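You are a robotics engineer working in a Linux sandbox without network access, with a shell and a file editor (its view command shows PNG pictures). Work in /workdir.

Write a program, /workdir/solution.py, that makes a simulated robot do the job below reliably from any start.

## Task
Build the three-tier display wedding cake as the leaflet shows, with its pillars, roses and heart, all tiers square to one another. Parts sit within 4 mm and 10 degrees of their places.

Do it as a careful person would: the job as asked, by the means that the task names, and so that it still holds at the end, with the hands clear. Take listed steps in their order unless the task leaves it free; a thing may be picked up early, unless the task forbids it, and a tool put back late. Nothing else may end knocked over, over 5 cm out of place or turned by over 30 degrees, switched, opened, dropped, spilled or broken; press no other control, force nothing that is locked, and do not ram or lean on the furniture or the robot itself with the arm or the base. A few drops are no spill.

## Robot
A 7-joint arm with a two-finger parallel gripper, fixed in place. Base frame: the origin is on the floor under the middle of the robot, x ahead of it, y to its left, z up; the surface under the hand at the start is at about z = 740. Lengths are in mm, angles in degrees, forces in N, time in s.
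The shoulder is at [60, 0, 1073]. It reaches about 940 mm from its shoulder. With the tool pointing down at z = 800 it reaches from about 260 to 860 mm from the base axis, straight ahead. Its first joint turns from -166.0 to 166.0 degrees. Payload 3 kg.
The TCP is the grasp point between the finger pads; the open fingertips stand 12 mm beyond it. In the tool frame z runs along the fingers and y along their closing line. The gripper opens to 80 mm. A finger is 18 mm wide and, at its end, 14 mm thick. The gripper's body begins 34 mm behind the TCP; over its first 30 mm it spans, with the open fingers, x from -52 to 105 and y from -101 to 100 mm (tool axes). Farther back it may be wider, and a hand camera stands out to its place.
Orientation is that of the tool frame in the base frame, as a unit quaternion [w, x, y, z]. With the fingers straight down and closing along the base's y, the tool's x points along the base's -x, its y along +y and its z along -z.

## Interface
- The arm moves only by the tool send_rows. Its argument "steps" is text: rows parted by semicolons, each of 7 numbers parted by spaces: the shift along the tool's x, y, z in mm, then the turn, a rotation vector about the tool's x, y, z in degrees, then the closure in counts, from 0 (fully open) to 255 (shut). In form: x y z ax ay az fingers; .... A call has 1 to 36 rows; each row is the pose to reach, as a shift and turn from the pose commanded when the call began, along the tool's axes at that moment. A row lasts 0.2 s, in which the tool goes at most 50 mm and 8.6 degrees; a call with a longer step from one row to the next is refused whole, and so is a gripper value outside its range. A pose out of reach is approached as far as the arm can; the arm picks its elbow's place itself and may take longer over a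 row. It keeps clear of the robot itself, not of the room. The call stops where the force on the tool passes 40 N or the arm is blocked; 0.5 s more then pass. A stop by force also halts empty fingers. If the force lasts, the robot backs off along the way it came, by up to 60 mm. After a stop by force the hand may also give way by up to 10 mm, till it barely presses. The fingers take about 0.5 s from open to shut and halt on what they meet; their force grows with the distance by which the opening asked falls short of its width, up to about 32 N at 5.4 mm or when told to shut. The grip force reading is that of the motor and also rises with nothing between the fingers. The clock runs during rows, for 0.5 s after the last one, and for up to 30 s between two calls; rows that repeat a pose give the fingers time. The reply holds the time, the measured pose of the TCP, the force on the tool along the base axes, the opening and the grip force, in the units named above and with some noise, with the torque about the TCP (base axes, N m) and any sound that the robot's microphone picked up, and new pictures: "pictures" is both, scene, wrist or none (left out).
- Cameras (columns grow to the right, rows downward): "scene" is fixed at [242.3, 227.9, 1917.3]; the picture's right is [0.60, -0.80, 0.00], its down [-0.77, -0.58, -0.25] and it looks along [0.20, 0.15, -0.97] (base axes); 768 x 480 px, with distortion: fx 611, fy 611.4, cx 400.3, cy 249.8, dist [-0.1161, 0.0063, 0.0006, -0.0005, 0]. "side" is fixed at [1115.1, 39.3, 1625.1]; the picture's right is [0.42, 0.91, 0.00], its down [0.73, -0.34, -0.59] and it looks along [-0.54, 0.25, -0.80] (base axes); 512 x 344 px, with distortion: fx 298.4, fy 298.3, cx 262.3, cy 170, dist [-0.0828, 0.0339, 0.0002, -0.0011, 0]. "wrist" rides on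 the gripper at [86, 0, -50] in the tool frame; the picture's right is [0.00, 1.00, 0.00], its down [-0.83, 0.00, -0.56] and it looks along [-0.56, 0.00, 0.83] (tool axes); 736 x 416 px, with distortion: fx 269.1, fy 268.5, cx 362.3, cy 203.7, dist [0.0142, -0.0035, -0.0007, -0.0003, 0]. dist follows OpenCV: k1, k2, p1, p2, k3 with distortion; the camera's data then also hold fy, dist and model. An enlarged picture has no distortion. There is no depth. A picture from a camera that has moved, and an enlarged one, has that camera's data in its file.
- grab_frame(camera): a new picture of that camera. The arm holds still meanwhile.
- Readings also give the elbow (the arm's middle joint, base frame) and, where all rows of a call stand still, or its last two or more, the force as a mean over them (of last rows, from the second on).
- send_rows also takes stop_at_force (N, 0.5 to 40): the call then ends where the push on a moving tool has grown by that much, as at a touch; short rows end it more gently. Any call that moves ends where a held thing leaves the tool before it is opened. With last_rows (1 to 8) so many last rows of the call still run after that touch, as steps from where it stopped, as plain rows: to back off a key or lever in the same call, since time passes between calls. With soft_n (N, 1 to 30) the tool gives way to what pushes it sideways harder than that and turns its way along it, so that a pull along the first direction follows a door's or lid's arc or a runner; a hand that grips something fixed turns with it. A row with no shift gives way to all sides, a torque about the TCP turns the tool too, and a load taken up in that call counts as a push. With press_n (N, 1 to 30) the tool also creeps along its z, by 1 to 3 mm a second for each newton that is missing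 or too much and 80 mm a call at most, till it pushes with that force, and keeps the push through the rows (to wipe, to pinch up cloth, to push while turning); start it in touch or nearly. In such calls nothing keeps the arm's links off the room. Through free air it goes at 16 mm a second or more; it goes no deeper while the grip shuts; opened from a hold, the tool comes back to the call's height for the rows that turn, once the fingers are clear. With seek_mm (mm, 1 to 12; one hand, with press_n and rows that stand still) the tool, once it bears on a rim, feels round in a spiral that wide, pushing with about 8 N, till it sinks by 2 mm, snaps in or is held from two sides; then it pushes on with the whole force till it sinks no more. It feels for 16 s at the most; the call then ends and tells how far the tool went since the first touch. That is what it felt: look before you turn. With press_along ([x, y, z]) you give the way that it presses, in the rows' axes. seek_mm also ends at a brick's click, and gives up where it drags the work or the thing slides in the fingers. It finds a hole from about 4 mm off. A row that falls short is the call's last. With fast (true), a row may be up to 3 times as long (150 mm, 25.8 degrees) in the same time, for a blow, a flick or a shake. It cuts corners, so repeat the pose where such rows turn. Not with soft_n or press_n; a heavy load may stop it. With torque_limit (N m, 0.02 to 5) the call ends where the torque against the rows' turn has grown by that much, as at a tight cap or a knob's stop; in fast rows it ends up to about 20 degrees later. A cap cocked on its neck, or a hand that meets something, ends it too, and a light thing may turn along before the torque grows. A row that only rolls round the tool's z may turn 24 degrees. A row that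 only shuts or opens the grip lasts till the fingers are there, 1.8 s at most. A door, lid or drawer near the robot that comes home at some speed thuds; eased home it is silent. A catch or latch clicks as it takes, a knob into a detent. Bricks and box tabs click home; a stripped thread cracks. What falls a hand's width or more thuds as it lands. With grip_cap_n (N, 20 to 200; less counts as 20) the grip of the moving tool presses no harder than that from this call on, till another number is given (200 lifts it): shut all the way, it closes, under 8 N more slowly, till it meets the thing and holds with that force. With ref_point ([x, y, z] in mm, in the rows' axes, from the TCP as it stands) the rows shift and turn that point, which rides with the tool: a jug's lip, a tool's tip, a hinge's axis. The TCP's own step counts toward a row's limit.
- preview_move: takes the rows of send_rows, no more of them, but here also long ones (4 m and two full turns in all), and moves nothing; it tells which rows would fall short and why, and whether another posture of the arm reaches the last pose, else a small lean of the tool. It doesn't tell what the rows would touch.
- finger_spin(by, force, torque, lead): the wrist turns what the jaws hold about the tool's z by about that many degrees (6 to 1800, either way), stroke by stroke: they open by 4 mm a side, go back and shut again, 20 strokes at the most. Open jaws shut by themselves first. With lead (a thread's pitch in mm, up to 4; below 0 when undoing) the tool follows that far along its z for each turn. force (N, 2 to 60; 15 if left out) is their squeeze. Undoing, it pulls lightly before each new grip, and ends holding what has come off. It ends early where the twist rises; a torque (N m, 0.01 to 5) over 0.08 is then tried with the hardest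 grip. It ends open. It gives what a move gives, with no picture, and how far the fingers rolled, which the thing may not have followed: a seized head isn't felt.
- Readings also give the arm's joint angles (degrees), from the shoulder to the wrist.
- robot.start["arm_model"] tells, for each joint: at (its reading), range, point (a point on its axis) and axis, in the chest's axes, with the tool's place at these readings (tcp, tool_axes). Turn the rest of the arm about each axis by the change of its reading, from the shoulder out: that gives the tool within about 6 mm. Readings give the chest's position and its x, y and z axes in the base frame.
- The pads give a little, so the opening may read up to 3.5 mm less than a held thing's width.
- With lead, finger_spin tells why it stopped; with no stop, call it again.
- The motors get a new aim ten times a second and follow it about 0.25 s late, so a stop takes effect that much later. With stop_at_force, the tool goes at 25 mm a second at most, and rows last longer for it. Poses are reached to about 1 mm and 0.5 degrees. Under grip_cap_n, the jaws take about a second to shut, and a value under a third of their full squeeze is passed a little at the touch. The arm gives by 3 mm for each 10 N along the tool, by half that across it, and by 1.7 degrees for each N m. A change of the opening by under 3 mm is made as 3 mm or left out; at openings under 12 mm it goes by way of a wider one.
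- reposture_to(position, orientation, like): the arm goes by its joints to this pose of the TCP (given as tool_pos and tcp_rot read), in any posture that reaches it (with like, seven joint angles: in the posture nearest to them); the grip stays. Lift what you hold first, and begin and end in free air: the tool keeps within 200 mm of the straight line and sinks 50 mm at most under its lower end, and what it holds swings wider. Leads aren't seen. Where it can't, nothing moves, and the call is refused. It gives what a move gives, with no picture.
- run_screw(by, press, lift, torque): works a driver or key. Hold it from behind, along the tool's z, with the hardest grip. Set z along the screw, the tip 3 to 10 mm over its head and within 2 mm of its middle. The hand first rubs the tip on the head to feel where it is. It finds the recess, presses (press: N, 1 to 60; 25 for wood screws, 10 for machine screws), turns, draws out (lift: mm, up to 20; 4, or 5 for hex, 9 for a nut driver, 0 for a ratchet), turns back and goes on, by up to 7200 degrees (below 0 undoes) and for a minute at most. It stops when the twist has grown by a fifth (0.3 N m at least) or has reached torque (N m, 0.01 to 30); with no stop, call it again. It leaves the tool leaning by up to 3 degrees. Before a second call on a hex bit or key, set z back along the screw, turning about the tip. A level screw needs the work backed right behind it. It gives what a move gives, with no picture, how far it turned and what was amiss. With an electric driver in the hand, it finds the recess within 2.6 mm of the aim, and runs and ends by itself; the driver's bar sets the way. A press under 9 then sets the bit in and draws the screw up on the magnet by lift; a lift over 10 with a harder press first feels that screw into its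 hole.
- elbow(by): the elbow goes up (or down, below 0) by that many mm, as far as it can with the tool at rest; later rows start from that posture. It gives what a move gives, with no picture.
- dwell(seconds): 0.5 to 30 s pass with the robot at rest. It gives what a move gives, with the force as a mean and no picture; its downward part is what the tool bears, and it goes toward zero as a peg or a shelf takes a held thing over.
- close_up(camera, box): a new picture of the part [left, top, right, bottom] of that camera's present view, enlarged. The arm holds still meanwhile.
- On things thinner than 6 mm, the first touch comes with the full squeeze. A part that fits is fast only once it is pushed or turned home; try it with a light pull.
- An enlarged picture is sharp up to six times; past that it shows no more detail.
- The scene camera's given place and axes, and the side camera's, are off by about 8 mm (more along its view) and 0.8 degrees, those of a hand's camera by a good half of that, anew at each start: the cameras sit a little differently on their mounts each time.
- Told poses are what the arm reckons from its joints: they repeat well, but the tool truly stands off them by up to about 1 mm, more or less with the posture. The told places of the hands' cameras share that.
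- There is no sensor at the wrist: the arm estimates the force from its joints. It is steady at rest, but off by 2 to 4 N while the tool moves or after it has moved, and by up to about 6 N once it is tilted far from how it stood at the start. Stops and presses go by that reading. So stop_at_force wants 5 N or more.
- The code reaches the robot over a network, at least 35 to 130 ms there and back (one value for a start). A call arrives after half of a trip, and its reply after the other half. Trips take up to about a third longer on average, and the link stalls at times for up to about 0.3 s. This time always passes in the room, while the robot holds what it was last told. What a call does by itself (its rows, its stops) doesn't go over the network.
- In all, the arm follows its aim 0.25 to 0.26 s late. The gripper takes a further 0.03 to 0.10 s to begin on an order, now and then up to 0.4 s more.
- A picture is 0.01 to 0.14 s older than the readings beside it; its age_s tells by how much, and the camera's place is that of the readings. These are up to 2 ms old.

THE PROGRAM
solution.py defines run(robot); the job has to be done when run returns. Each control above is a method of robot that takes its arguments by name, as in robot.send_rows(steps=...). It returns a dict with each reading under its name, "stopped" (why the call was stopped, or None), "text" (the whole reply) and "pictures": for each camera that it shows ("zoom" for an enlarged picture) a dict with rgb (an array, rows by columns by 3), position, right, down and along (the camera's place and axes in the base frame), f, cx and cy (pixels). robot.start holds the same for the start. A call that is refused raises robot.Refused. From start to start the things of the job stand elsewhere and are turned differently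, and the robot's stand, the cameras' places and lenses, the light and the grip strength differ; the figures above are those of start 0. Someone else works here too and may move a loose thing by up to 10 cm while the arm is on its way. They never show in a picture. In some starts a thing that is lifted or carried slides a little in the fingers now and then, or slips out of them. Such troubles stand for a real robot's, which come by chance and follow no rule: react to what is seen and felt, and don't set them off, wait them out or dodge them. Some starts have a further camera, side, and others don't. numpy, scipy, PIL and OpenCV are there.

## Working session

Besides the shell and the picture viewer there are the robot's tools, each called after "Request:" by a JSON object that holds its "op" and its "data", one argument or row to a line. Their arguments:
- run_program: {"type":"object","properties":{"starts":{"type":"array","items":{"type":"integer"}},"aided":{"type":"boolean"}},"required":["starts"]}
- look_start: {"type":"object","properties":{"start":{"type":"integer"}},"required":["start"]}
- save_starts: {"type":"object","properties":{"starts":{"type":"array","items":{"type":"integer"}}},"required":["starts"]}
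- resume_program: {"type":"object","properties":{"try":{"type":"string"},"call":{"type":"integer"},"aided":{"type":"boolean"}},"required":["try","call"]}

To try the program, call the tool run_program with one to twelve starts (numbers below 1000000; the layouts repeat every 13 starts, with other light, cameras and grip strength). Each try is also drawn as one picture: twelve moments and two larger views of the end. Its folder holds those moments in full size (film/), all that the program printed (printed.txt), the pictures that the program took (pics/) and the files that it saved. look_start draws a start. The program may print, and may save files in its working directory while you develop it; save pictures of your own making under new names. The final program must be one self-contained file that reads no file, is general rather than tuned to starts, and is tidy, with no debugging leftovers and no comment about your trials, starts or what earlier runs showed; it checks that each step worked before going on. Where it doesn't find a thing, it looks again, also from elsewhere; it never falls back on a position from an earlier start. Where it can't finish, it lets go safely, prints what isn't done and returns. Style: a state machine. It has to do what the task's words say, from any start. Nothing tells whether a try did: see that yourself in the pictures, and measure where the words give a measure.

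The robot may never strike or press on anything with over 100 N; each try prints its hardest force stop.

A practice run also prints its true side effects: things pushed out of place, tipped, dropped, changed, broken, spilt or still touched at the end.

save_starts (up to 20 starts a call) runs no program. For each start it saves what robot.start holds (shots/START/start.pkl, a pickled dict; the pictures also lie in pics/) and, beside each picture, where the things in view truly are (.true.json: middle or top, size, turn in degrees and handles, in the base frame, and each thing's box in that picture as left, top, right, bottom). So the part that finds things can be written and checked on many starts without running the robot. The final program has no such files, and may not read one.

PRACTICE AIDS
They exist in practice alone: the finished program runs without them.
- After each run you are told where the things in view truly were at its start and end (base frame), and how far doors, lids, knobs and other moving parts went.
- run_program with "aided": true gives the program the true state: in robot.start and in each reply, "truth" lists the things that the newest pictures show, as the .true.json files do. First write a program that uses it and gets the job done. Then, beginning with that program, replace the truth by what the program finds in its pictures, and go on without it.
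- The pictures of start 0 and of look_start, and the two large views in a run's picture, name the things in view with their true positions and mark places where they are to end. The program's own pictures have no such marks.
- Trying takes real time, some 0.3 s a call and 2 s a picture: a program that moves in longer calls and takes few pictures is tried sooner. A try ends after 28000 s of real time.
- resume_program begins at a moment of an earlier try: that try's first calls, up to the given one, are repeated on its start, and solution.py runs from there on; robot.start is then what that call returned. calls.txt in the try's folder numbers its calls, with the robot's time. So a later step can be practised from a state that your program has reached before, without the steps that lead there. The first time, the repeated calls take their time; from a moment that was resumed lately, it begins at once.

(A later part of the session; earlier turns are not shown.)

```bash
cd /workdir && cat src/d_bench.py
```

```text
# ---------------------------------------------------------------------- the workbench

TABLE_HEIGHT = 740
REACH = 980

# How far a fit may stray in x, y, z and in the turns about them.
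STANDING = (4, 4, 0.02, 0.005, 0.005, 3)
SEATED = (2, 2, 0.7, 0.7, 0.7, 3)
RESTING = (4, 4, 3, 1, 1, 3)
LOOSE = (3, 3, 3, 6, 6, 6)
IN_PLACE = (1, 1, 0.3, 0.1, 0.1, 0.5)
CAKE_HOLES = np.array([(x, y, 74.0) for x, y in corners_at(69) + sides_at(72)])
OVERVIEWS = [(-170, 0), (-100, 60), (-250, -60), (60, 0)]   # depth on the table, and the hand's yaw


def nearest_quarter(pose, reference):
    """Of the four poses that a square thing looks alike in, the one nearest to the reference."""
    return min((pose @ turn(z=yaw) for yaw in QUARTERS), key=lambda p: angle_between(p[:3, 0], reference[:3, 0]))


def lying(kind, rest):
    """A part's pose about its middle when it is tipped toward x by that angle."""
    return turn(y=rest) @ turn(z=90 * (kind is HEART)) @ shift(*-kind.middle)


class Bench:
    """What is known of the table and the things on it, and the looking that keeps it true."""

    def __init__(self, robot, arm):
        self.robot, self.arm = robot, arm
        self.wide = View(robot.start["pictures"]["wrist"])
        self.mount = inverse(arm.pose) @ self.wide.told     # the camera in the tool frame
        self.mount_error, self.offset = np.eye(4), np.zeros(3)
        self.things, self.seats, self.table_tint = [], [], None
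        self.load = None                                    # the held thing, with its pose in the tool frame
        self.fallen = None                                  # a first guess at where a lost load has come down
        self.mishaps = []                                   # poses of the tool that have not worked
        self.tries = Counter()                              # the grips tried since a part last went on the cake

    @property
    def calibrated(self):
        return self.table_tint is not None

    @property
    def held(self):
        return Thing(self.load.kind, self.arm.pose @ self.load.pose)

    @property
    def hand_skin(self):
        load = [transform(self.load.pose, self.load.kind.skin)] if self.load else []
        return np.vstack([PALM.skin, fingers(round(self.arm.opening)).skin, *load])

    @property
    def obstacles(self):
        return self.things + ([self.fallen] if self.fallen and not self.fallen.kind.colours else [])

    def lose_load(self):
        """Notes that the load has fallen; straight down, at a first guess."""
        poses = [shift(z=-drop) @ self.held.pose for drop in range(0, 500, 5)]
        gaps = clearances(poses, self.load.kind.skin, self.things, 1)
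        self.fallen, self.load = Thing(self.load.kind, poses[np.argmax(gaps < 0)]), None

    def all(self, kind):
        return [thing for thing in self.things if thing.kind is kind]

    def one(self, kind):
        return self.all(kind)[0]

    def without(self, *things):
        return [thing for thing in self.things if thing not in things]

    def free_seats(self, kind):
        """The empty seats for a kind; those on the cake count once their holder is built in."""
        return [seat for seat in self.seats if seat.kind is kind and all(t.seat is not seat for t in self.things)
                and (seat.holder.seat or not seat.holder.kind.grips)]

    def cake_before(self, kind):
        """The parts that will stand on the cake when a kind's turn comes."""
        things = self.all(BOTTOM_TIER)
        for part, holder, points in takewhile(lambda step: step[0] is not kind, STEPS):
            base = next(thing for thing in things if thing.kind is holder)
            things += [Thing(part, base.pose @ shift(*point)) for point in points]
        return things[1:]

    def move(self, thing, pose):
        """Notes a thing's new pose; what is seated on it goes along."""
        for other in self.things:
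            if other.seat and other.seat.holder is thing:
                self.move(other, pose @ inverse(thing.pose) @ other.pose)
        thing.pose = pose

    def seat_of(self, thing):
        """The seat that the thing is home in, if any."""
        for seat in [thing.seat] * bool(thing.seat) + self.free_seats(thing.kind):
            miss = inverse(seat.pose) @ thing.pose
            rough = any(colour in ROUGHNESS for colour in thing.kind.colours)
            askew = seat.on_cake and thing.kind.square and abs((bearing(miss[:3, 0]) + 45) % 90 - 45) > 5
            if length(miss[:3, 3]) < (2.6 + 0.7 * rough if seat.on_cake else 4.5) and tilt(miss) < 5 + 5 * rough and not askew:
                return seat
        return None

    def surface(self, cell, things):
        """A grid over the table, laid on top of the things."""
        grid = level_grid(self.one(TABLE).pose, TABLE_SIZE, cell)
        for thing in things:
            for solid in thing.kind.body if thing.kind not in (TABLE, WALLS) else []:
                corners = transform(thing.pose, solid.corners)
                mask = np.zeros(grid.shape[:2], np.uint8)
                cells = (transform(inverse(self.one(TABLE).pose), corners)[:, :2] + np.array(TABLE_SIZE) / 2) / cell
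                cv2.fillConvexPoly(mask, cv2.convexHull(np.int32(np.round(cells))), 1)
                grid[..., 2] = np.maximum(grid[..., 2], mask * corners[:, 2].max())
        return grid

    # ---- taking pictures

    def corrected(self, view):
        view.pose = shift(*-self.offset) @ view.told @ self.mount_error
        return view

    def picture(self, points=None):
        """A picture from the hand, enlarged on the points if any are given."""
        hand = [Thing(fingers(round(self.arm.opening)), self.arm.pose)] + ([self.held] if self.load else [])
        if points is not None:
            pixels = self.wide.project(points, self.arm.pose @ self.mount @ self.mount_error)
            size = self.wide.size
            half = np.clip((np.ptp(pixels, axis=0) / size).max(), 1 / 6, 1) * size / 2
            middle = np.clip((pixels.min(0) + pixels.max(0)) / 2, half, size - half)
            if half[0] < 0.45 * size[0]:
                frame = [int(round(value)) for value in (*(middle - half), *(middle + half))]
                return self.corrected(View(self.robot.close_up(camera="wrist", box=frame)["pictures"]["zoom"], hand))
        return self.corrected(View(self.robot.grab_frame(camera="wrist")["pictures"]["wrist"], hand))

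    def close_up(self, thing, spare=10):
        """A picture enlarged on the thing and that many mm round it."""
        return self.picture((thing.corners[::5, None] + lattice(spare, spare)).reshape(-1, 3))

    def look_round(self, thing, spare=25):
        """Close pictures of a thing from several sides."""
        views = []
        for yaw, slant in ((0, 30), (-60, 0), (60, 0)):
            if self.face(thing.middle, 160 + 0.7 * thing.kind.radius, yaw, slant, [thing], views):
                views.append(self.close_up(thing, spare))
        return views

    def travel(self, goal):
        return self.arm.travel(goal, self.obstacles, self.hand_skin)

    def face(self, target, distance, yaw=0, slant=25, ignore=(), taken=()):
        """Points the camera at the target, as near to the yaw (from straight out) and the slant as
        reach, room and a clear sight allow, and from another side than the views taken.  False if it can't."""
        options = []
        for option_yaw, option_slant, extra in product(range(-90, 181, 30), (-15, 0, 15, 30), (0, 70, 160)):
            pose = turn(z=bearing(target) + option_yaw) @ DOWNWARD @ turn(y=option_slant)
            camera = pose @ self.mount
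            eye = target - camera[:3, 2] * (distance + extra)
            alike = sum(angle_between(eye - target, view.eye - target) < 22 for view in taken)
            options.append((abs(option_yaw - yaw) / 45 + abs(option_slant - slant) / 15 + extra / 50 + 4 * alike,
                            placed(pose, eye - camera[:3, 3]), eye))
        gaps = clearances([option[1] for option in options], self.hand_skin, self.obstacles, 30)
        options = sorted((option for option, gap in zip(options, gaps) if gap > 25), key=FIRST)
        probes, best = target + np.vstack([np.eye(3), -np.eye(3)[:2]]) * 10, []
        for cost, pose, eye in options:
            if len(best) == 3 and cost >= best[-1][0]:
                break
            joints = self.arm.posture(pose)
            if joints is not None and self.arm.link_clearances([joints], self.obstacles)[0] > 30:
                cost += 8 * hidden_from(eye, probes, self.without(*ignore)).mean() + max(50 - joints[3], 20 - joints[5], 0) / 10
                best = sorted([*best, (cost, pose)], key=FIRST)[:3]
        return any(self.travel(pose) for _, pose in best)

    # ---- the first survey

    def fit_table(self, views, area, turns):
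        """Finds the table near the pose area, and gives whether it did.  Its front edge says how far
        back it stands, for a cabinet may hide the back edge."""
        score, pose = find_level(TABLE, views, area, (2400, 2400), 8, turns)[0]
        pose = pose if pose[:3, 1] @ pose[:3, 3] > 0 else pose @ turn(z=180)
        grid = level_grid(pose @ shift(y=-240), (TABLE_SIZE[0], 480), 4)
        steps = 0
        for image, counts in (view.flatten(grid) for view in views):
            light = np.log(image[..., 0]) + image @ CONTRAST["wood"]
            steps += (np.clip(light[4:] - light[:-4], -1, 1) * counts[4:] * counts[:-4]).sum(1)
        pose = pose @ shift(y=4 * (np.argmax(steps) + 2) - 480 + TABLE_SIZE[1] / 2)
        pose, share = fit(Thing(TABLE, pose), views, [], (10, 10, 0.01, 0.001, 0.001, 1), (15, 8, 5))
        found = score > 0.15 and share > 0.33
        if found:
            self.things[:2] = Thing(TABLE, pose), Thing(WALLS, pose)
        return found

    def find_table(self):
        self.things = []
        for camera in ("scene", "side", "wrist"):
            if camera in self.robot.start["pictures"]:
                view = View(self.robot.grab_frame(camera=camera)["pictures"][camera])
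                if self.fit_table([view], shift(*self.arm.pose[:2, 3], TABLE_HEIGHT), np.arange(0, 180, 1.5)):
                    return
        raise Trouble("the table was not found")

    def take_overviews(self, depth, yaw):
        views = []
        spots = [transform(self.one(TABLE).pose, (x, depth, 0)) for x in (-340, 0, 340)]
        for spot in sorted(spots, key=lambda spot: length(spot - min(spots[::2], key=lambda end: length(
                end - self.arm.pose[:3, 3])))):
            if self.face(spot, 430, yaw, 20, self.things):
                views.append(self.picture())
        return views

    def calibrate(self, cake):
        """Finds how the camera truly sits on the hand, from the bottom tier seen from many sides."""
        views, poses = [], []
        for yaw, slant, distance in ((0, 30, 230), (-75, 15, 230), (0, -15, 260), (75, 15, 210), (150, 0, 240)):
            self.face(transform(cake.pose, (0, 0, 74)), distance, yaw, slant, [cake])
            self.arm.follow([self.arm.pose] * 2)
            views.append(self.picture(transform(cake.pose, CAKE_HOLES * (1.6, 1.6, 1))))
            poses.append(self.arm.pose)
        system = np.vstack([np.hstack([pose[:3, :3], np.eye(3)]) for pose in poses])
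        solution = np.linalg.lstsq(system, np.concatenate([view.told[:3, 3] - pose[:3, 3]
                                                           for view, pose in zip(views, poses)]), rcond=None)[0]
        self.mount, self.offset = placed(self.mount, solution[:3]), solution[3:]
        miss = [self.adjust_camera(cake, views, rough) for rough in (True, False, False)][-1]
        if miss > 0.8:
            raise Trouble("the camera could not be calibrated")

    def adjust_camera(self, cake, views, rough):
        """Finds the cake in each view, and then the cake's pose and the camera's error that suit all.
        Gives the usual miss that is left."""
        seen, start = [], cake.pose
        for view in map(self.corrected, views):
            pose = max((find_level(cake.kind, [view], start @ shift(z=height), (300, 300), 1.5, range(-6, 7, 2))[0]
                        for height in range(-18, 19, 6)), key=FIRST)[1] if rough else start
            pose, share = fit(Thing(cake.kind, pose), [view], [], (6, 6, 10, 2, 2, 2),
                              (6, 4, 2, 1) if rough else (1.5, 0.8))
            if share > 0.4:
                seen.append((view, view.project(transform(pose, CAKE_HOLES))))
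        if len(seen) < 3:
            raise Trouble("the bottom tier was not seen well enough")

        def unpack(values):
            return start @ shift(*values[:3]) @ turn(z=values[3]), shift(*values[4:7]) @ turn(*values[7:])

        def misses(values):
            pose, error = unpack(values)
            points = transform(pose, CAKE_HOLES)
            return np.concatenate([((view.project(points, shift(*-self.offset) @ view.told @ error) - pixels)
                                    / view.pixels_per_mm(points)[:, None]).ravel() for view, pixels in seen])

        bounds = np.array([60, 60, 40, 10, 25, 25, 25, 3, 3, 3])
        result = least_squares(misses, np.zeros(10), bounds=(-bounds, bounds), loss="soft_l1", f_scale=0.3)
        cake.pose, self.mount_error = unpack(result.x)
        return np.median(abs(result.fun))

    def start_survey(self):
        """Finds the table and the bottom tier and calibrates the camera.  Gives the overviews."""
        self.mount_error = np.eye(4)
        self.find_table()
        for depth, yaw in OVERVIEWS:
            views = self.take_overviews(depth, yaw)
            score, pose = find_level(BOTTOM_TIER, views, self.one(TABLE).pose, TABLE_SIZE, 3, range(-45, 45, 3))[0]
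            if score > 0.3:
                break
        else:
            raise Trouble("the bottom tier was not found")
        self.things.append(Thing(BOTTOM_TIER, pose))
        self.calibrate(self.things[-1])
        views = [self.corrected(view) for view in views] + self.take_overviews(*OVERVIEWS[1])
        area = self.one(TABLE).pose
        if not self.fit_table(views, placed(area, np.r_[area[:2, 3], self.one(BOTTOM_TIER).pose[2, 3]]), range(-6, 7)):
            raise Trouble("the table's edges were not seen")
        grid = level_grid(self.one(TABLE).pose, np.subtract(TABLE_SIZE, 60), 10)
        self.table_tint = np.median(np.vstack([image[counts] for image, counts in
                                               (view.flatten(grid) for view in views)]), 0)[1:]
        return views

    # ---- finding things

    def sight(self, thing, views, spread, reaches=(3, 1.5, 0.8)):
        """Fits a thing near its pose.  Gives whether it is there (None if it doesn't show) and its pose."""
        others = self.without(thing)
        pose, share = fit(thing, views, others, spread, reaches)
        if np.isnan(share):
            return None, pose
        if share > 0.42 and thing.kind.colours and not thing.kind.white:
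            return bool(match(thing.kind, views, others, self.table_tint, [pose], np.zeros((1, 3)))[0, 0] > 0.2), pose
        return share > 0.42, pose

    def confirm(self, thing, views, spread, reaches=(3, 1.5, 0.8)):
        """As sight, but notes the pose of a thing that is there."""
        there, pose = self.sight(thing, views, spread, reaches)
        if there:
            self.move(thing, pose)
        return there

    def find_large(self, kind, views):
        """Looks for a thing that stands level on the table, or for a part on the mat or something higher."""
        table, known, others = self.one(TABLE).pose, self.all(kind), self.without(*self.all(kind))
        turns = np.arange(-60, 60, 2) if kind is LEAFLET else np.arange(-45, 45, 3)
        for heights in ((8, 0), (74, 32)) if kind.grips else ((0,),):
            found = [one for height in heights
                     for one in find_level(kind, views, table @ shift(z=height), (1200, 720), 2.5, turns)]
            pose, share = best_fit(kind, found, views, others, RESTING if kind.grips else STANDING, (6, 3, 1.5))
            if share > 0.4:
                if known:
                    self.move(known[0], nearest_quarter(pose, known[0].pose) if kind.square else pose)
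                else:
                    self.things.append(Thing(kind, pose))
                return True
        return False

    def find_fallen(self):
        """Looks for a large part round where it came down: it may lie aslant, and on the cake."""
        kind, origin, views = self.fallen.kind, self.fallen.pose[:3, 3], self.look_round(self.fallen, 90)
        slants = [turn(*turn(z=way)[:3, 0] * angle) for angle, step in ((0, 360), (14, 60), (28, 36), (42, 30))
                  for way in range(0, 360, step)]
        planes = [shift(*origin[:2], height) @ slant for slant in slants
                  for height in np.arange(origin[2] + 50, TABLE_HEIGHT - 40, -8)]
        found = [find_level(kind, views, plane, (260 + 2 * kind.radius,) * 2, 3, range(-45, 45, 5))[0] for plane in planes]
        pose, share = best_fit(kind, sorted(found, key=FIRST)[-12:], views, self.things, (4, 4, 4, 6, 6, 4), (8, 5, 3, 1.5))
        if share > 0.5:
            thing = Thing(kind, pose)
            self.things.append(thing)
            self.locate(thing)

    def read_rack(self, rack, views):
        """Measures the rack by the pillars in it, which also tell which way round it stands."""
        fits = [fit(Thing(PILLAR_CAPS, rack.pose @ turn(z=yaw)), views, [], STANDING, (6, 3, 1.5)) for yaw in QUARTERS]
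        rack.pose, share = max(fits, key=lambda found: np.nan_to_num(found[1]))
        if not share > 0.45:
            self.things.remove(rack)
            raise Trouble("the pillars were not seen in the rack")
        self.seats += [Seat(kind, rack, point) for kind, point in RACK_HOLES]

    def find_seated(self, kind, views):
        for seat in self.free_seats(kind):
            for yaw in range(0, 180, 20) if kind.square else [0]:
                thing = Thing(kind, seat.pose @ turn(z=yaw), seat)
                if self.confirm(thing, views, SEATED[:5] + (8,)) and self.seat_of(thing) is seat:
                    self.things.append(thing)
                    break

    def spots(self, kind, views):
        """Points within reach where a small part's colours show and no known thing accounts for them, best first."""
        cell, best, heights, table = 4, 0, 0, self.one(TABLE).pose
        ground = self.surface(cell, [thing for thing in self.things if not thing.kind.colours])
        alike = [thing for thing in self.things if any(solid.colour in kind.colours for solid in thing.kind.solids)]
        for height in (10, 25, 42):
            grid, total, count = ground + np.float32(UP * height), 0, 0.4
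            for view in views:
                image, counts = view.flatten(grid, self.things)
                behind = view.eye + (grid - view.eye) * (view.eye[2] - table[2, 3]) / (view.eye[2] - grid[..., 2:])
                counts &= inside(behind, table) > 8
                counts &= view.sample(view.project(grid), view.heights(alike)) == 0
                like = np.max([likeness(image[..., 1:] - self.table_tint, colour) for colour in kind.colours], 0)
                total = total + cv2.GaussianBlur(np.float32(counts & (like > 0.2)), (0, 0), 1.7)
                count = count + cv2.GaussianBlur(np.float32(counts), (0, 0), 1.7)
            heights = np.where(total / count > best, height, heights)
            best = np.maximum(best, total / count)
        best[length(ground[..., :2]) > REACH] = 0
        if kind is HEART:
            board = abs(ground[..., 2] - self.one(BOTTOM_TIER).pose[2, 3] - 10) < 1
            best[cv2.dilate(np.uint8(board), np.ones((5, 5))) > 0] *= 0.4
        spots = [ground[peak] + UP * heights[peak] for score, peak in peaks(best, ground, 28, 8) if score > 0.22]
        if self.fallen and self.fallen.kind is kind:
            spots.sort(key=lambda spot: length((spot - self.fallen.middle)[:2]) > 150)
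            spots.insert(3, self.fallen.middle)
        return spots

    def lay_flat(self, thing, views):
        """Corrects the pose of a heart that lies on its face: it has only one way to do so."""
        if thing.kind is HEART and abs(tilt(thing.pose) - HEART.rests[0]) < 7 and abs(thing.pose[2, 0]) < 0.2:
            pose = shift(*thing.middle) @ turn(z=bearing(thing.pose[:3, 2])) @ lying(HEART, HEART.rests[0])
            low = transform(pose, HEART.corners)[:, 2].min()
            gap = min(other.distance(np.r_[thing.middle[:2], low][None])[0] for other in self.without(thing))
            if gap < 3:
                thing.pose = fit(Thing(HEART, shift(z=-gap) @ pose), views, self.without(thing), STANDING)[0]

    def inspect(self, kind, spot):
        """Looks closely at a spot for a small part, and notes the part if it is there."""
        thing = Thing(kind, shift(*spot - kind.middle))
        views = self.look_round(thing)
        if len(views) < 2:
            return None
        thing.pose = find_loose(kind, views, self.things, self.table_tint, spot)
        if thing.pose is None or any(length(other.middle - thing.middle) < 15 for other in self.things if other.kind.colours):
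            return None
        self.lay_flat(thing, views)
        thing.seat = self.seat_of(thing)
        self.things.append(thing)
        return thing

    def locate(self, thing):
        """Measures a thing from several sides.  If it isn't about where it was, it is forgotten."""
        views = self.look_round(thing)
        if not (thing.kind.colours and views):
            there = self.confirm(thing, views, RESTING, (6, 3, 1.5, 0.8))
        else:
            there, pose = self.sight(thing, views, LOOSE)
            if not there or fit(Thing(thing.kind, pose), views, self.without(thing), LOOSE, (0.8,))[1] < 0.75:
                found = find_loose(thing.kind, views, self.without(thing), self.table_tint, thing.middle)
                if found is not None:
                    there, pose = True, found
            thing.pose = pose
            self.lay_flat(thing, views)
        if there:
            thing.seat = self.seat_of(thing)
        else:
            self.things.remove(thing)
        return bool(there)

    def sight_seat(self, seat, views):
        """The pose of a seat as it shows from the arm's present posture.  Notes it if the holder has shifted."""
        holder = seat.holder
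        if not seat.on_cake:
            holder = Thing(Kind("hole", holes(2 * seat.kind.solids[0].rim.max() + 0.6, [(0, 0)], 0)), seat.pose)
        pose, share = fit(holder, views, self.without(seat.holder), (0.7, 0.7, 0.5, 0.1, 0.1, 0.3), (5, 3, 1.5, 0.8))
        if share < 0.2 and seat.kind.colours:
            raise Trouble(f"the {seat.holder.kind.name} has moved")
        if not share > 0.5:
            return seat.pose
        seen = pose @ inverse(holder.pose) @ seat.pose
        if seat.on_cake and length((seen - seat.pose)[:2, 3]) > 2:
            self.confirm(holder, views, SEATED if holder.seat else STANDING)
        return seen

    def check_large(self, views):
        """Checks the large things in the views, and looks for those that are not where they were."""
        for kind in LARGE:
            known = self.all(kind)
            if known and (known[0].seat or self.sight(known[0], views, IN_PLACE)[0] is not False):
                continue
            if not (self.load and self.load.kind is kind or self.find_large(kind, views)) and kind.grips:
                self.things = self.without(*known)
        if self.fallen and self.fallen.kind in LARGE:
            if not self.all(self.fallen.kind):
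                self.find_fallen()
            self.fallen = None if self.all(self.fallen.kind) else self.fallen
        for kind, holder, points in STEPS:
            for thing in self.all(holder):
                if not any(seat.kind is kind and seat.holder is thing for seat in self.seats):
                    self.seats = [seat for seat in self.seats if seat.kind is not kind or not seat.on_cake]
                    self.seats += [Seat(kind, thing, point) for point in points]

    def check_small(self, views, steps):
        """Checks the small parts of these steps, and looks for those that are missing."""
        if not self.all(RACK):
            raise Trouble("the rack was not found")
        views = views + self.look_round(self.one(RACK))
        if all(seat.on_cake for seat in self.seats):
            self.read_rack(self.one(RACK), views)
        small = [(kind, len(points)) for kind, _, points in steps if kind.colours]
        for kind, count in small:
            self.things = self.without(*[thing for thing in self.all(kind)
                                         if not thing.built_in and self.sight(thing, views, SEATED)[0] is False])
            if len(self.all(kind)) < count:
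                self.find_seated(kind, views)
        for kind, count in small:
            for spot in self.spots(kind, views)[:count + 3] if len(self.all(kind)) < count else []:
                if len(self.all(kind)) < count and all(thing.distance(spot[None])[0] > 5 for thing in self.all(kind)):
                    self.inspect(kind, spot)
```

```bash
cd /workdir && cat src/e_plan.py src/c_arm.py
```

```text
# ---------------------------------------------------------------------------- planning

SPARE_OPENING = 11      # how much wider than the part the fingers come and go
DRAG = 30               # how far a part is dragged that can't be grasped where it lies
THINKING_TIME = 200     # seconds, at most, for one plan
HOVER = 55              # height over the grasp for the last look


@dataclass
class Choice:
    """A pose of the tool with what it costs; for setting down, also the part's pose and its seat."""
    cost: float
    tool: np.ndarray
    grip: Grip = None
    part: np.ndarray = None
    seat: Seat = None
    rest: tuple = None      # off a seat: the free spot, and the yaw and tilt that the part comes to rest with
    floor: float = None     # and that spot's height
    drag: np.ndarray = None  # instead of a grasp: how far the fingertips drag the part


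def level_roll(pose):
    """The pose of a round part, rolled about its axis till its y is level."""
    return pose @ turn(z=-np.degrees(np.arctan2(-pose[2, 1], pose[2, 0])) if tilt(pose) % 180 > 0.01 else 0)


def manner(grip, pose):
    """A grip together with roughly how the part lies."""
    return grip, round(tilt(pose) / 45)


def alike(pose, other):
    difference = inverse(pose) @ other
    return length(difference[:3, 3]) < 12 and length(rotation_vector(difference)) < 20


class Planner:
    """Chooses how to take a part and where to put it.  A part that can't go straight to the cake
    goes by way of a hole in the rack, or is laid down where it can be taken better."""

    def __init__(self, bench, thing, margin=1.3, to_come=()):
        self.bench, self.arm, self.kind, self.margin = bench, bench.arm, thing.kind, margin
        self.others = [*bench.without(thing), *to_come]
        strays = [other for other in self.others if other.kind.colours and not other.seat and other not in to_come]
        self.seats = [seat for seat in bench.free_seats(thing.kind) + [thing.seat] * bool(thing.seat)
                      if clearances([seat.pose], thing.kind.skin, strays, 1)[0] > 0]
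        self.placings, self.outlooks, self.deadline = {}, {}, process_time() + THINKING_TIME

    def rank(self, choices, grip, own=()):
        """Those choices that leave the hand room, by their cost with that of crowding and leaning."""
        choices = [choice for choice in choices if lean_of(choice.tool) < self.kind.most_lean]
        if not choices:
            return []
        tools = np.array([choice.tool for choice in choices])
        tips = clearances(tools, fingers(round(grip.width + SPARE_OPENING)).skin, self.others, 4)
        palm, free = np.zeros(len(choices)), tips > self.margin
        if free.any():
            palm[free] = clearances(tools[free], PALM.skin, [*self.others, *own], 14)
        ranked = []
        for choice, tip_gap, palm_gap in zip(choices, tips, palm):
            if palm_gap > self.margin:
                twist = angle_between(-choice.tool[:2, 0], choice.tool[:2, 3])
                choice.cost += 4 / tip_gap - 1 + 0.7 * (14 / palm_gap - 1) + lean_of(choice.tool) / 45 + twist / 250
                choice.cost += 2 * sum(alike(choice.tool, pose) for pose in self.bench.mishaps)
                ranked.append(choice)
        return sorted(ranked, key=lambda choice: choice.cost)

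    def strain(self, tool):
        """What it costs the arm to get there straight down from the hover; infinite if it can't."""
        postures = [self.arm.posture(shift(z=height) @ tool) for height in (0, HOVER)]
        if (any(joints is None for joints in postures) or self.arm.link_clearances(postures, self.others).min() < 15
                or clearances([shift(z=height) @ tool for height in (15, 30, HOVER)], PALM.skin, self.others, 2).min() < 1):
            return np.inf
        return max(15 - postures[0][5], 0) / 20 + max(45 - postures[0][3], 0) / 20

    def picks(self, pose):
        """The ways to grasp the part where it is, best first."""
        pose, ranked = pose if self.kind.square else level_roll(pose), []
        for grip in self.kind.grips:
            choices, worn = [], 2 * max(self.bench.tries[manner(grip, pose)] - 1, 0)
            for roll in grip.rolls:
                straight = pose @ shift(*grip.point) @ turn(x=90 * grip.by_ends) @ turn(z=roll) @ DOWNWARD
                if grip.by_ends and abs(straight[2, 1]) < 0.34:
                    straight = placed(swing(straight[:3, 1], straight[:3, 1] * (1, 1, 0)) @ straight, straight[:3, 3])
                for slant in np.arange(-180, 180, 5) if abs(straight[2, 1]) < 0.34 else []:
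                    tool = straight @ turn(y=slant)
                    for rise in (0, 3, 6, 7.5, 9, 11) if abs(slant) <= grip.most_slant and tool[2, 2] < -0.5 else []:
                        if rise <= grip.most_rise and abs(rise * tool[2, 0]) < 8.1 and abs(rise * tool[2, 2]) < 9.1:
                            cost = rise / 7 + 4 * abs(tool[2, 1]) + grip.cost + worn
                            choices.append(Choice(cost, shift(z=rise) @ tool, grip, pose))
            ranked += self.rank(choices, grip, [Thing(self.kind, pose)])
        return sorted(ranked, key=lambda choice: choice.cost)

    def seatings(self, hold, grip, rack):
        """The ways to put the part, held so, into a seat."""
        choices = []
        slant = np.degrees(np.arctan2(hold[0, 2], -hold[2, 2]))
        for seat in self.seats if angle_between(hold[:3, 2], -UP) < self.kind.most_lean else []:
            if seat.on_cake or rack:
                for yaw in QUARTERS if self.kind.square else range(0, 360, 15):
                    part = seat.pose @ turn(z=yaw)
                    if self.kind is HEART and abs(part[:3, 1] @ self.bench.one(TABLE).pose[:3, 1]) < 0.7:
                        continue
                    cost = abs(slant - grip.best_slant) / 30 + (0 if seat.on_cake else 5)
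                    choices.append(Choice(cost, part @ inverse(hold), grip, part, seat))
        return self.rank(choices, grip)

    @cached_property
    def free_spots(self):
        """Level places off the cake with room for the part: some well inside the table, then the handiest."""
        grid, table = self.bench.surface(10, self.others), self.bench.one(TABLE).pose
        kernel = cv2.getStructuringElement(cv2.MORPH_ELLIPSE, (2 * int(self.kind.radius / 10 + 1.5) + 1,) * 2)
        level = cv2.morphologyEx(np.pad(grid[..., 2], 1), cv2.MORPH_GRADIENT, kernel)[1:-1, 1:-1] < 1.5
        level &= (grid[..., 2] < table[2, 3] + 9) & (inside(grid, table) > self.kind.radius + 20)
        room = cv2.distanceTransform(np.pad(np.uint8(level), 1), cv2.DIST_L2, 3)[1:-1, 1:-1]
        points, room = grid[level], room[level]
        radii, spots = length(points[:, :2]), []
        handy = abs(radii - 560) - 40 * np.minimum(room, 5)
        safe = handy + 3 * np.maximum(radii - 720, 0) - 3 * np.minimum(inside(points, table), 130)
        for costs, count in ((safe, 6), (handy, 11)):
            for point in points[np.argsort(costs)]:
                if len(spots) < count and all(length(point - spot) > 60 for spot in spots):
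                    spots.append(point)
        return spots

    def resting(self, index, yaw, rest, lean=0.0):
        """The part's pose on a free spot, leaning that much from how it comes to rest."""
        pose = turn(z=yaw) @ lying(self.kind, rest + lean)
        return shift(*self.free_spots[index] - UP * transform(pose, self.kind.corners)[:, 2].min()) @ pose

    def layings(self, hold, grip, rests):
        """The ways to lay the part, held so, on a free spot; each with how it comes to rest."""
        choices, edges = [], [inside(spot, self.bench.one(TABLE).pose) for spot in self.free_spots]
        for index, rest, yaw in product(range(len(self.free_spots)), rests, range(0, 360, 30)):
            for lean in (0, 8, -8, 16) if 0 < rest < 180 else (0,):
                part = self.resting(index, yaw, rest, lean)
                if self.kind.square:
                    parts = [part, part @ turn(z=180)]
                else:
                    down = transform(inverse(placed(part, 0)), -UP)
                    parts = [part @ turn(z=bearing(down) - bearing(hold[2, :3])) if rest < 180 else part]
                cost = abs(lean) / 6 + index / 15 + max(120 - edges[index], 0) / 25
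                choices += [Choice(cost, part @ inverse(hold), grip, part, None,
                                   (index, yaw * (rest < 180), rest), self.free_spots[index][2]) for part in parts]
        return self.rank(choices, grip)

    def placing(self, hold, grip, layings, rack=True):
        """The best way to put down the part, held so, that gets it into a seat after so many
        layings; or None."""
        if not self.kind.square:
            hold = hold @ turn(z=bearing(hold[2, :3] if grip.by_ends else hold[1, :3]))
        key = (grip, layings, rack, *np.round(hold[:3].ravel() * np.tile([25, 25, 25, 0.7], 3)))
        if key not in self.placings:
            found = []
            for choice in self.layings(hold, grip, self.kind.rests[:layings]) if layings else self.seatings(hold, grip, rack):
                if len(found) > 3 or any(other.cost <= choice.cost for other in found):
                    break
                if self.outlook(choice, layings) < np.inf:
                    choice.cost += self.outlook(choice, layings) / 2 + self.strain(choice.tool)
                    found += [choice] * bool(choice.cost < np.inf)
            self.placings[key] = min(found, key=lambda choice: choice.cost, default=None)
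        return self.placings[key]

    def outlook(self, choice, layings):
        """What it costs to go on from where the choice leaves the part."""
        if layings and (choice.rest, layings) not in self.outlooks:
            self.outlooks[choice.rest, layings] = self.search(self.resting(*choice.rest), layings - 1)[0]
        return self.outlooks[choice.rest, layings] if layings else 0

    def search(self, pose, layings, rack=True):
        """The cost of the best grasp of the part at this pose, and that grasp."""
        found, holds = [], set()
        for pick in self.picks(pose):
            if len(found) > (2 if layings else 20) or any(cost <= pick.cost for cost, _ in found):
                break
            if process_time() > self.deadline:
                break
            hold = inverse(pick.tool) @ pick.part
            key = (pick.grip, *np.round(hold[:3, 2] * 25), *np.round(hold[:3, 3] * 0.7))
            if key in holds or not (layings or angle_between(hold[:3, 2], -UP) < self.kind.most_lean):
                continue
            strain = self.strain(pick.tool)
            if strain < np.inf:
                holds.add(key)
                placing = self.placing(hold, pick.grip, layings, rack)
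                if placing:
                    found.append((pick.cost + strain + placing.cost, pick))
        return min(found, key=FIRST, default=(np.inf, None))

    def any_pick(self, thing):
        """The handiest grasp, wherever the part can go from there; or None."""
        return next((pick for pick in self.picks(thing.pose) if self.strain(pick.tool) < np.inf), None)

    def best_pick(self, thing):
        """The grasp that gets the part to the cake with the fewest layings; or None."""
        for layings in range(len(self.kind.rests) + 1):
            pick = self.search(thing.pose, layings, thing.seat is None and tilt(thing.pose) > 20)[1]
            if pick:
                return pick
        return self.any_pick(thing)

    def best_drag(self, thing):
        """A way to press on the part's top and drag it toward more room; or None."""
        corners, table, grip = thing.corners, self.bench.one(TABLE).pose, Grip((0, 0, 0), 0)
        top = corners[corners[:, 2] > corners[:, 2].max() - 0.5].mean(0)
        walls = [other for other in self.others if other.corners[:, 2].max() > corners[:, 2].min() + 5]
        ways = np.array([turn(z=yaw)[:3, 0] for yaw in range(0, 360, 20)])
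        ends = thing.middle + DRAG * ways
        rooms = np.minimum(np.min([wall.distance(ends) for wall in walls], 0), inside(ends, table))
        choices = []
        for way, room, end in zip(ways, rooms, ends):
            cost = max(length(end[:2]) - 750, 0) / 8 - min(room, 70) / 5
            for yaw, lean in product(range(0, 360, 45), (0, 20)):
                tool = turn(*np.cross(UP, way) * lean) @ turn(z=bearing(way) + yaw) @ DOWNWARD @ shift(z=-12)
                choices.append(Choice(cost, shift(*top) @ tool, grip, thing.pose, drag=DRAG * way))
        return next((choice for choice in self.rank(choices, grip) if self.strain(choice.tool) < np.inf
                     and self.rank([Choice(0, shift(*choice.drag) @ choice.tool)], grip)), None)

    def best_placing(self, hold, grip, aside):
        """Where to put the held part, or None.  With aside at 1 it stays off the cake, at 2 also off the rack."""
        seats = self.seats
        self.seats = [seat for seat in seats if aside < (1 if seat.on_cake else 2)]
        placing, self.seats, self.placings = self.placing(hold, grip, 0), seats, {}
        for layings in range(1, len(self.kind.rests) + 1):
            placing = placing or self.placing(hold, grip, layings)
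        return placing or next((choice for rest in (*self.kind.rests, 0) for choice in self.layings(hold, grip, [rest])
                                if self.strain(choice.tool) < np.inf), None)


# --------------------------------------------------------------------------------- arm

GRIP_FORCE = 20
SHUT = 255


class Trouble(Exception):
    """A move or a check did not go as planned."""


def hand_pose(state):
    """The tool's pose from its position, its lean about the base's x and y, and its yaw."""
    return shift(*state[:3]) @ turn(*state[3:5]) @ turn(z=state[5]) @ DOWNWARD


def hand_state(pose):
    lean = swing(-UP, pose[:3, 2])
    return np.r_[pose[:3, 3], rotation_vector(lean)[:2], bearing((inverse(lean) @ pose @ DOWNWARD)[:3, 0])]


def lean_of(pose):
    return 180 - tilt(pose)


def legs_through(corners):
    """The hand's states from corner to corner, three to a row."""
    rows = [int(np.ceil(max(length(way[:3]) / 39, (length(way[3:5]) + abs(way[5])) / 7.8))) for way in np.diff(corners, axis=0)]
    rows[-1] += not any(rows)
    return [np.linspace(a, b, 3 * count + 1)[1:] for a, b, count in zip(corners, corners[1:], rows) if count]


def detours(start, end, table):
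    """Corners for the way between two states of the hand: first low and plain ones, then any."""
    yield []
    top = max(start[2], end[2])
    for height in top + np.array([0, 35, 75, 130, 200]):
        first, last = np.r_[start[:2], height, start[3:]], np.r_[end[:2], height, end[3:]]
        middle = (first[:3] + last[:3]) / 2
        inner = np.r_[unit(unit(middle[:2]) + unit(table[:2, 3])) * 500, height]
        for via in ([], [np.r_[middle, start[3:]]], [np.r_[middle, end[3:]]],
                    [np.r_[inner, 0, 0, start[5]], np.r_[inner, 0, 0, end[5]]]):
            yield [first, *via, last]
    draw = np.random.default_rng(0).uniform
    for extra in range(60):
        height = top + draw(0, 60 + 4 * extra)
        first, last = (np.r_[state[:2], draw(state[2], min(height, state[2] + 200)), state[3:]] for state in (start, end))
        yield [first, *(np.r_[unit(state[:2]) * draw(430, max(430, length(state[:2]))), height,
                              state[3:5] * draw(), state[5]] for state in (start, end)), last]


def low_detours(start, end, table):
    """Corners for ways that keep a load low for a stretch and bend away from the table's front."""
    draw = np.random.default_rng(0).uniform
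    for _ in range(400):
        first, last = (state + np.eye(6)[2] * max(draw(-most / 2, most), 0) for state, most in ((start, 120), (end, 70)))
        goes, turns = np.sort(np.clip(draw(-0.2, 1.2, (2, 2)), 0, 1))
        inward = max(draw(-60, 200), 0) * table[:2, 1]
        yield [first, *(np.r_[start[:2] + go * (end - start)[:2] + inward, state[2], start[3:] + share * (end - start)[3:]]
                        for state, go, share in zip((first, last), goes, turns)), last]


def inside(points, table):
    """How far points are from the table's nearest edge; below 0 beyond it."""
    return (np.array(TABLE_SIZE) / 2 - abs(transform(inverse(table), points)[..., :2])).min(-1)


def exposure(states, table):
    """How much a way puts a load at risk: a part that falls from high up or near an edge may be lost."""
    heights = np.maximum(states[:, 2] - table[2, 3], 0)
    return (np.exp(-np.maximum(inside(states[:, :3], table), 0) / (20 + heights / 2)) + heights / 2000).sum()


class Arm:
    """The robot's readings, kinematics and moves."""

    # Balls that cover the forearm: how far back from the wrist, how far to its side, and the radius.
    FOREARM = np.array([(0, 0, 60), (0, 80, 58), (65, 95, 42), (130, 85, 44), (190, 45, 56), (260, 0, 64), (340, 0, 85)])

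    def __init__(self, robot):
        self.robot, start = robot, robot.start
        model, chest = start["arm_model"], shift(*start["chest position"])
        chest[:3, :3] = np.array(start["chest axes"]).T
        self.zero, self.limits = np.array(model["at"]), np.array(model["range"])
        self.points, self.axes = transform(chest, model["point"]), unit(np.array(model["axis"]) @ chest[:3, :3].T)
        self.tool = shift(*model["tcp"])
        self.tool[:3, :3] = Rotation.from_matrix(np.array(model["tool_axes"]).T).as_matrix()
        self.tool = chest @ self.tool
        self.closure = 0
        self.read(start)

    def read(self, reply):
        w, x, y, z = reply["tcp_rot"]
        self.pose = shift(*reply["tool_pos"])
        self.pose[:3, :3] = Rotation.from_quat([x, y, z, w]).as_matrix()
        self.joints, self.opening = np.array(reply["joint angles"]), reply["gripper_width"]
        self.force = np.array(reply["ft_force"])

    def frames(self, joints):
        """The tool's pose, and a point and the direction of each joint's axis."""
        pose, points, axes = np.eye(4), [], []
        for point, axis, angle in zip(self.points, self.axes, joints - self.zero):
            points.append(transform(pose, point))
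            axes.append(pose[:3, :3] @ axis)
            step = turn(*axis * angle)
            step[:3, 3] = point - step[:3, :3] @ point
            pose = pose @ step
        return pose @ self.tool, np.array(points), np.array(axes)

    def solve(self, joints, goal, rounds, margin, raise_elbow=0.0):
        """The joints at the goal, reached by least motion; None if out of reach or near a limit."""
        for _ in range(rounds):
            pose, points, axes = self.frames(joints)
            error = np.r_[(goal - pose)[:3, 3] / 300, cv2.Rodrigues(goal[:3, :3] @ pose[:3, :3].T)[0][:, 0]]
            if length(error) < 0.003:
                free = np.minimum(joints - self.limits[:, 0], self.limits[:, 1] - joints)
                return joints if free.min() > margin and joints[3] > 22 + margin else None
            slopes = np.vstack([np.cross(axes, pose[:3, 3] - points).T / 300, axes.T])
            undo = slopes.T @ np.linalg.inv(slopes @ slopes.T + 1e-4 * np.eye(6))
            wish = -raise_elbow * joints[2] * np.eye(7)[2]
            step = np.degrees(undo @ error) + wish - undo @ slopes @ wish
            joints = joints + step * min(1, 20 / abs(step).max())
        return None

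    def posture(self, goal):
        """The joints at the goal with the elbow up, or None."""
        heading, (low, high) = bearing(goal[:3, 3]), self.limits[6]
        roll = (heading - hand_state(goal)[5] - (low + high) / 2 + 180) % 360 + (low + high) / 2 - 180
        return self.solve(np.array([heading, 10, 0, 115, 0, 55, roll]), goal, 20, 14, 1.0)

    def link_clearances(self, postures, things):
        """For each posture, how far the wrist, the forearm and the elbow stay from the things."""
        centres = []
        for joints in postures:
            pose, points, axes = self.frames(joints)
            centres += [*transform(pose, [(0, 0, -200), (0, 0, -245)]),
                        *points[5] + self.FOREARM[:, :2] @ [-axes[4], axes[5]]]
        gaps = np.min([thing.distance(np.array(centres)) for thing in things], 0)
        return (gaps.reshape(len(postures), -1) - [62, 58, *self.FOREARM[:, 2]]).min(1)

    def route(self, goal, things, skin):
        """Legs of closely spaced poses that lead to the goal clear of the things; or None."""
        start, end, table = hand_state(self.pose), hand_state(goal), things[0].pose
        goal_joints = self.posture(goal)
        if goal_joints is None:
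            return None
        rolled = (goal_joints - self.joints) @ [1, 0, 1, 0, 0, 0, -1]
        end[5] += 360 * round((start[5] + rolled - end[5]) / 360)
        ends = clearances([self.pose, goal], skin, things, 15) - 1.5
        ways = (legs_through([start, *corners, end]) for corners in detours(start, end, table))
        if self.closure == SHUT:
            ways = sorted([*ways, *(legs_through([start, *corners, end]) for corners in low_detours(start, end, table))],
                          key=lambda legs: exposure(np.vstack(legs), table))
        for legs in ways:
            states = np.vstack(legs)
            run = np.cumsum(length(np.diff(states, axis=0, prepend=[start]) * [1, 1, 0, 2, 2, 2]))
            wanted = np.minimum(np.minimum(ends[0] + 0.1 * run, ends[1] + 0.1 * (run[-1] - run)), 14)
            if (all((clearances([hand_pose(state) for state in states[::step]], skin, things, 15) >= wanted[::step]).all()
                    for step in (9, 1)) and self.can_follow(map(hand_pose, states[2::3]), goal_joints, things)):
                return [[hand_pose(state) for state in leg[2::3]] for leg in legs]
        return None

    def can_follow(self, poses, goal_joints, things):
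        """Whether the arm gets through the poses with its links clear and its wrist not turned over."""
        postures = [self.joints]
        for pose in poses:
            postures.append(self.solve(postures[-1], pose, 6, 3))
            if postures[-1] is None:
                return False
        gaps = self.link_clearances(postures, things)
        return gaps.min() >= min(12, gaps[0] - 3) and abs(postures[-1] - goal_joints)[4] < 80

    def follow(self, poses, **options):
        """Goes through the poses, a row each.  False if the robot stopped on the way."""
        for first in range(0, len(poses), 36):
            steps = [inverse(self.pose) @ pose for pose in poses[first:first + 36]]
            rows = [" ".join(f"{value:.2f}" for value in (*step[:3, 3], *rotation_vector(step))) + f" {self.closure}"
                    for step in steps]
            reply = self.robot.send_rows(steps=";".join(rows), **options)
            self.read(reply)
            if reply["stopped"]:
                return False
        return True

    def glide(self, goal, step=25.0, rest=1, **options):
        """Goes straight to the goal, in rows of that many mm."""
        way, spin = (goal - self.pose)[:3, 3], rotation_vector(goal @ inverse(self.pose))
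        count = int(max(length(way) / step, length(spin) / min(step, 7))) + 1
        shares = np.minimum(np.arange(1, count + rest + 1) / count, 1)
        return self.follow([placed(turn(*spin * share) @ self.pose, self.pose[:3, 3] + way * share)
                            for share in shares], **options)

    def rise(self, height, step=25.0, **options):
        return self.glide(shift(z=height) @ self.pose, step, **options)

    def settle(self, goal):
        """Corrects the pose till the tool stands at the goal, or something holds it off."""
        before = np.inf
        for _ in range(4):
            step = inverse(self.pose) @ goal
            miss = max(length(step[:3, 3]), 1.2 * length(rotation_vector(step)))
            if not 0.35 < miss < max(0.6 * before, 1):
                break
            before = miss
            if not self.glide(goal, 8, stop_at_force=20):
                raise Trouble("the arm was stopped")

    def seek(self):
        """Presses down, feeling round for a hole."""
        self.follow([self.pose] * 3, press_n=10, seek_mm=6, press_along=(-UP @ self.pose[:3, :3]).round(3).tolist())

    def unwind(self, things, skin):
        """Takes the usual posture in free air: with the upper arm upright, the tool hardly moves for it."""
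        joints = np.array([bearing(things[0].middle), 0, 0, 100, 0, 80, self.limits[6].mean()])
        goal = self.frames(joints)[0]
        self.follow_route(goal, things, skin)
        for _ in range(6):
            if abs(joints - self.joints).max() < 30:
                return
            postures = np.linspace(self.joints, joints, 20)
            poses = [self.frames(posture)[0] for posture in postures]
            if min(*clearances(poses, skin, things, 70), *self.link_clearances(postures, things)) >= 70:
                x, y, z, w = Rotation.from_matrix(goal[:3, :3]).as_quat().tolist()
                with suppress(self.robot.Refused):
                    return self.read(self.robot.reposture_to(position=goal[:3, 3].tolist(), orientation=[w, x, y, z],
                                                             like=joints.tolist()))
            self.rise(min(45, goal[2, 3] - self.pose[2, 3]), 8, stop_at_force=15)

    def follow_route(self, goal, things, skin):
        legs = self.route(goal, things, skin)
        if legs and not self.follow([pose for leg in legs for pose in leg + leg[-1:]] + [goal]):
            raise Trouble("the arm was stopped on its way")
        return legs is not None

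    def travel(self, goal, things, skin):
        """Goes to the goal round the things.  False if there is no way."""
        usual = self.posture(self.pose)
        if 15 < abs(self.joints[2]) < 60 and usual is not None and self.link_clearances([usual], things)[0] > 20:
            self.read(self.robot.elbow(by=200))
        if abs(self.joints[2]) < 60 and self.follow_route(goal, things, skin):
            return True
        self.unwind(things, skin)
        return self.follow_route(goal, things, skin)

    def open_to(self, width):
        self.closure = int(np.clip(round(SHUT * (1 - width / 80)), 0, SHUT))
        self.follow([self.pose] * 4, grip_cap_n=GRIP_FORCE)
```

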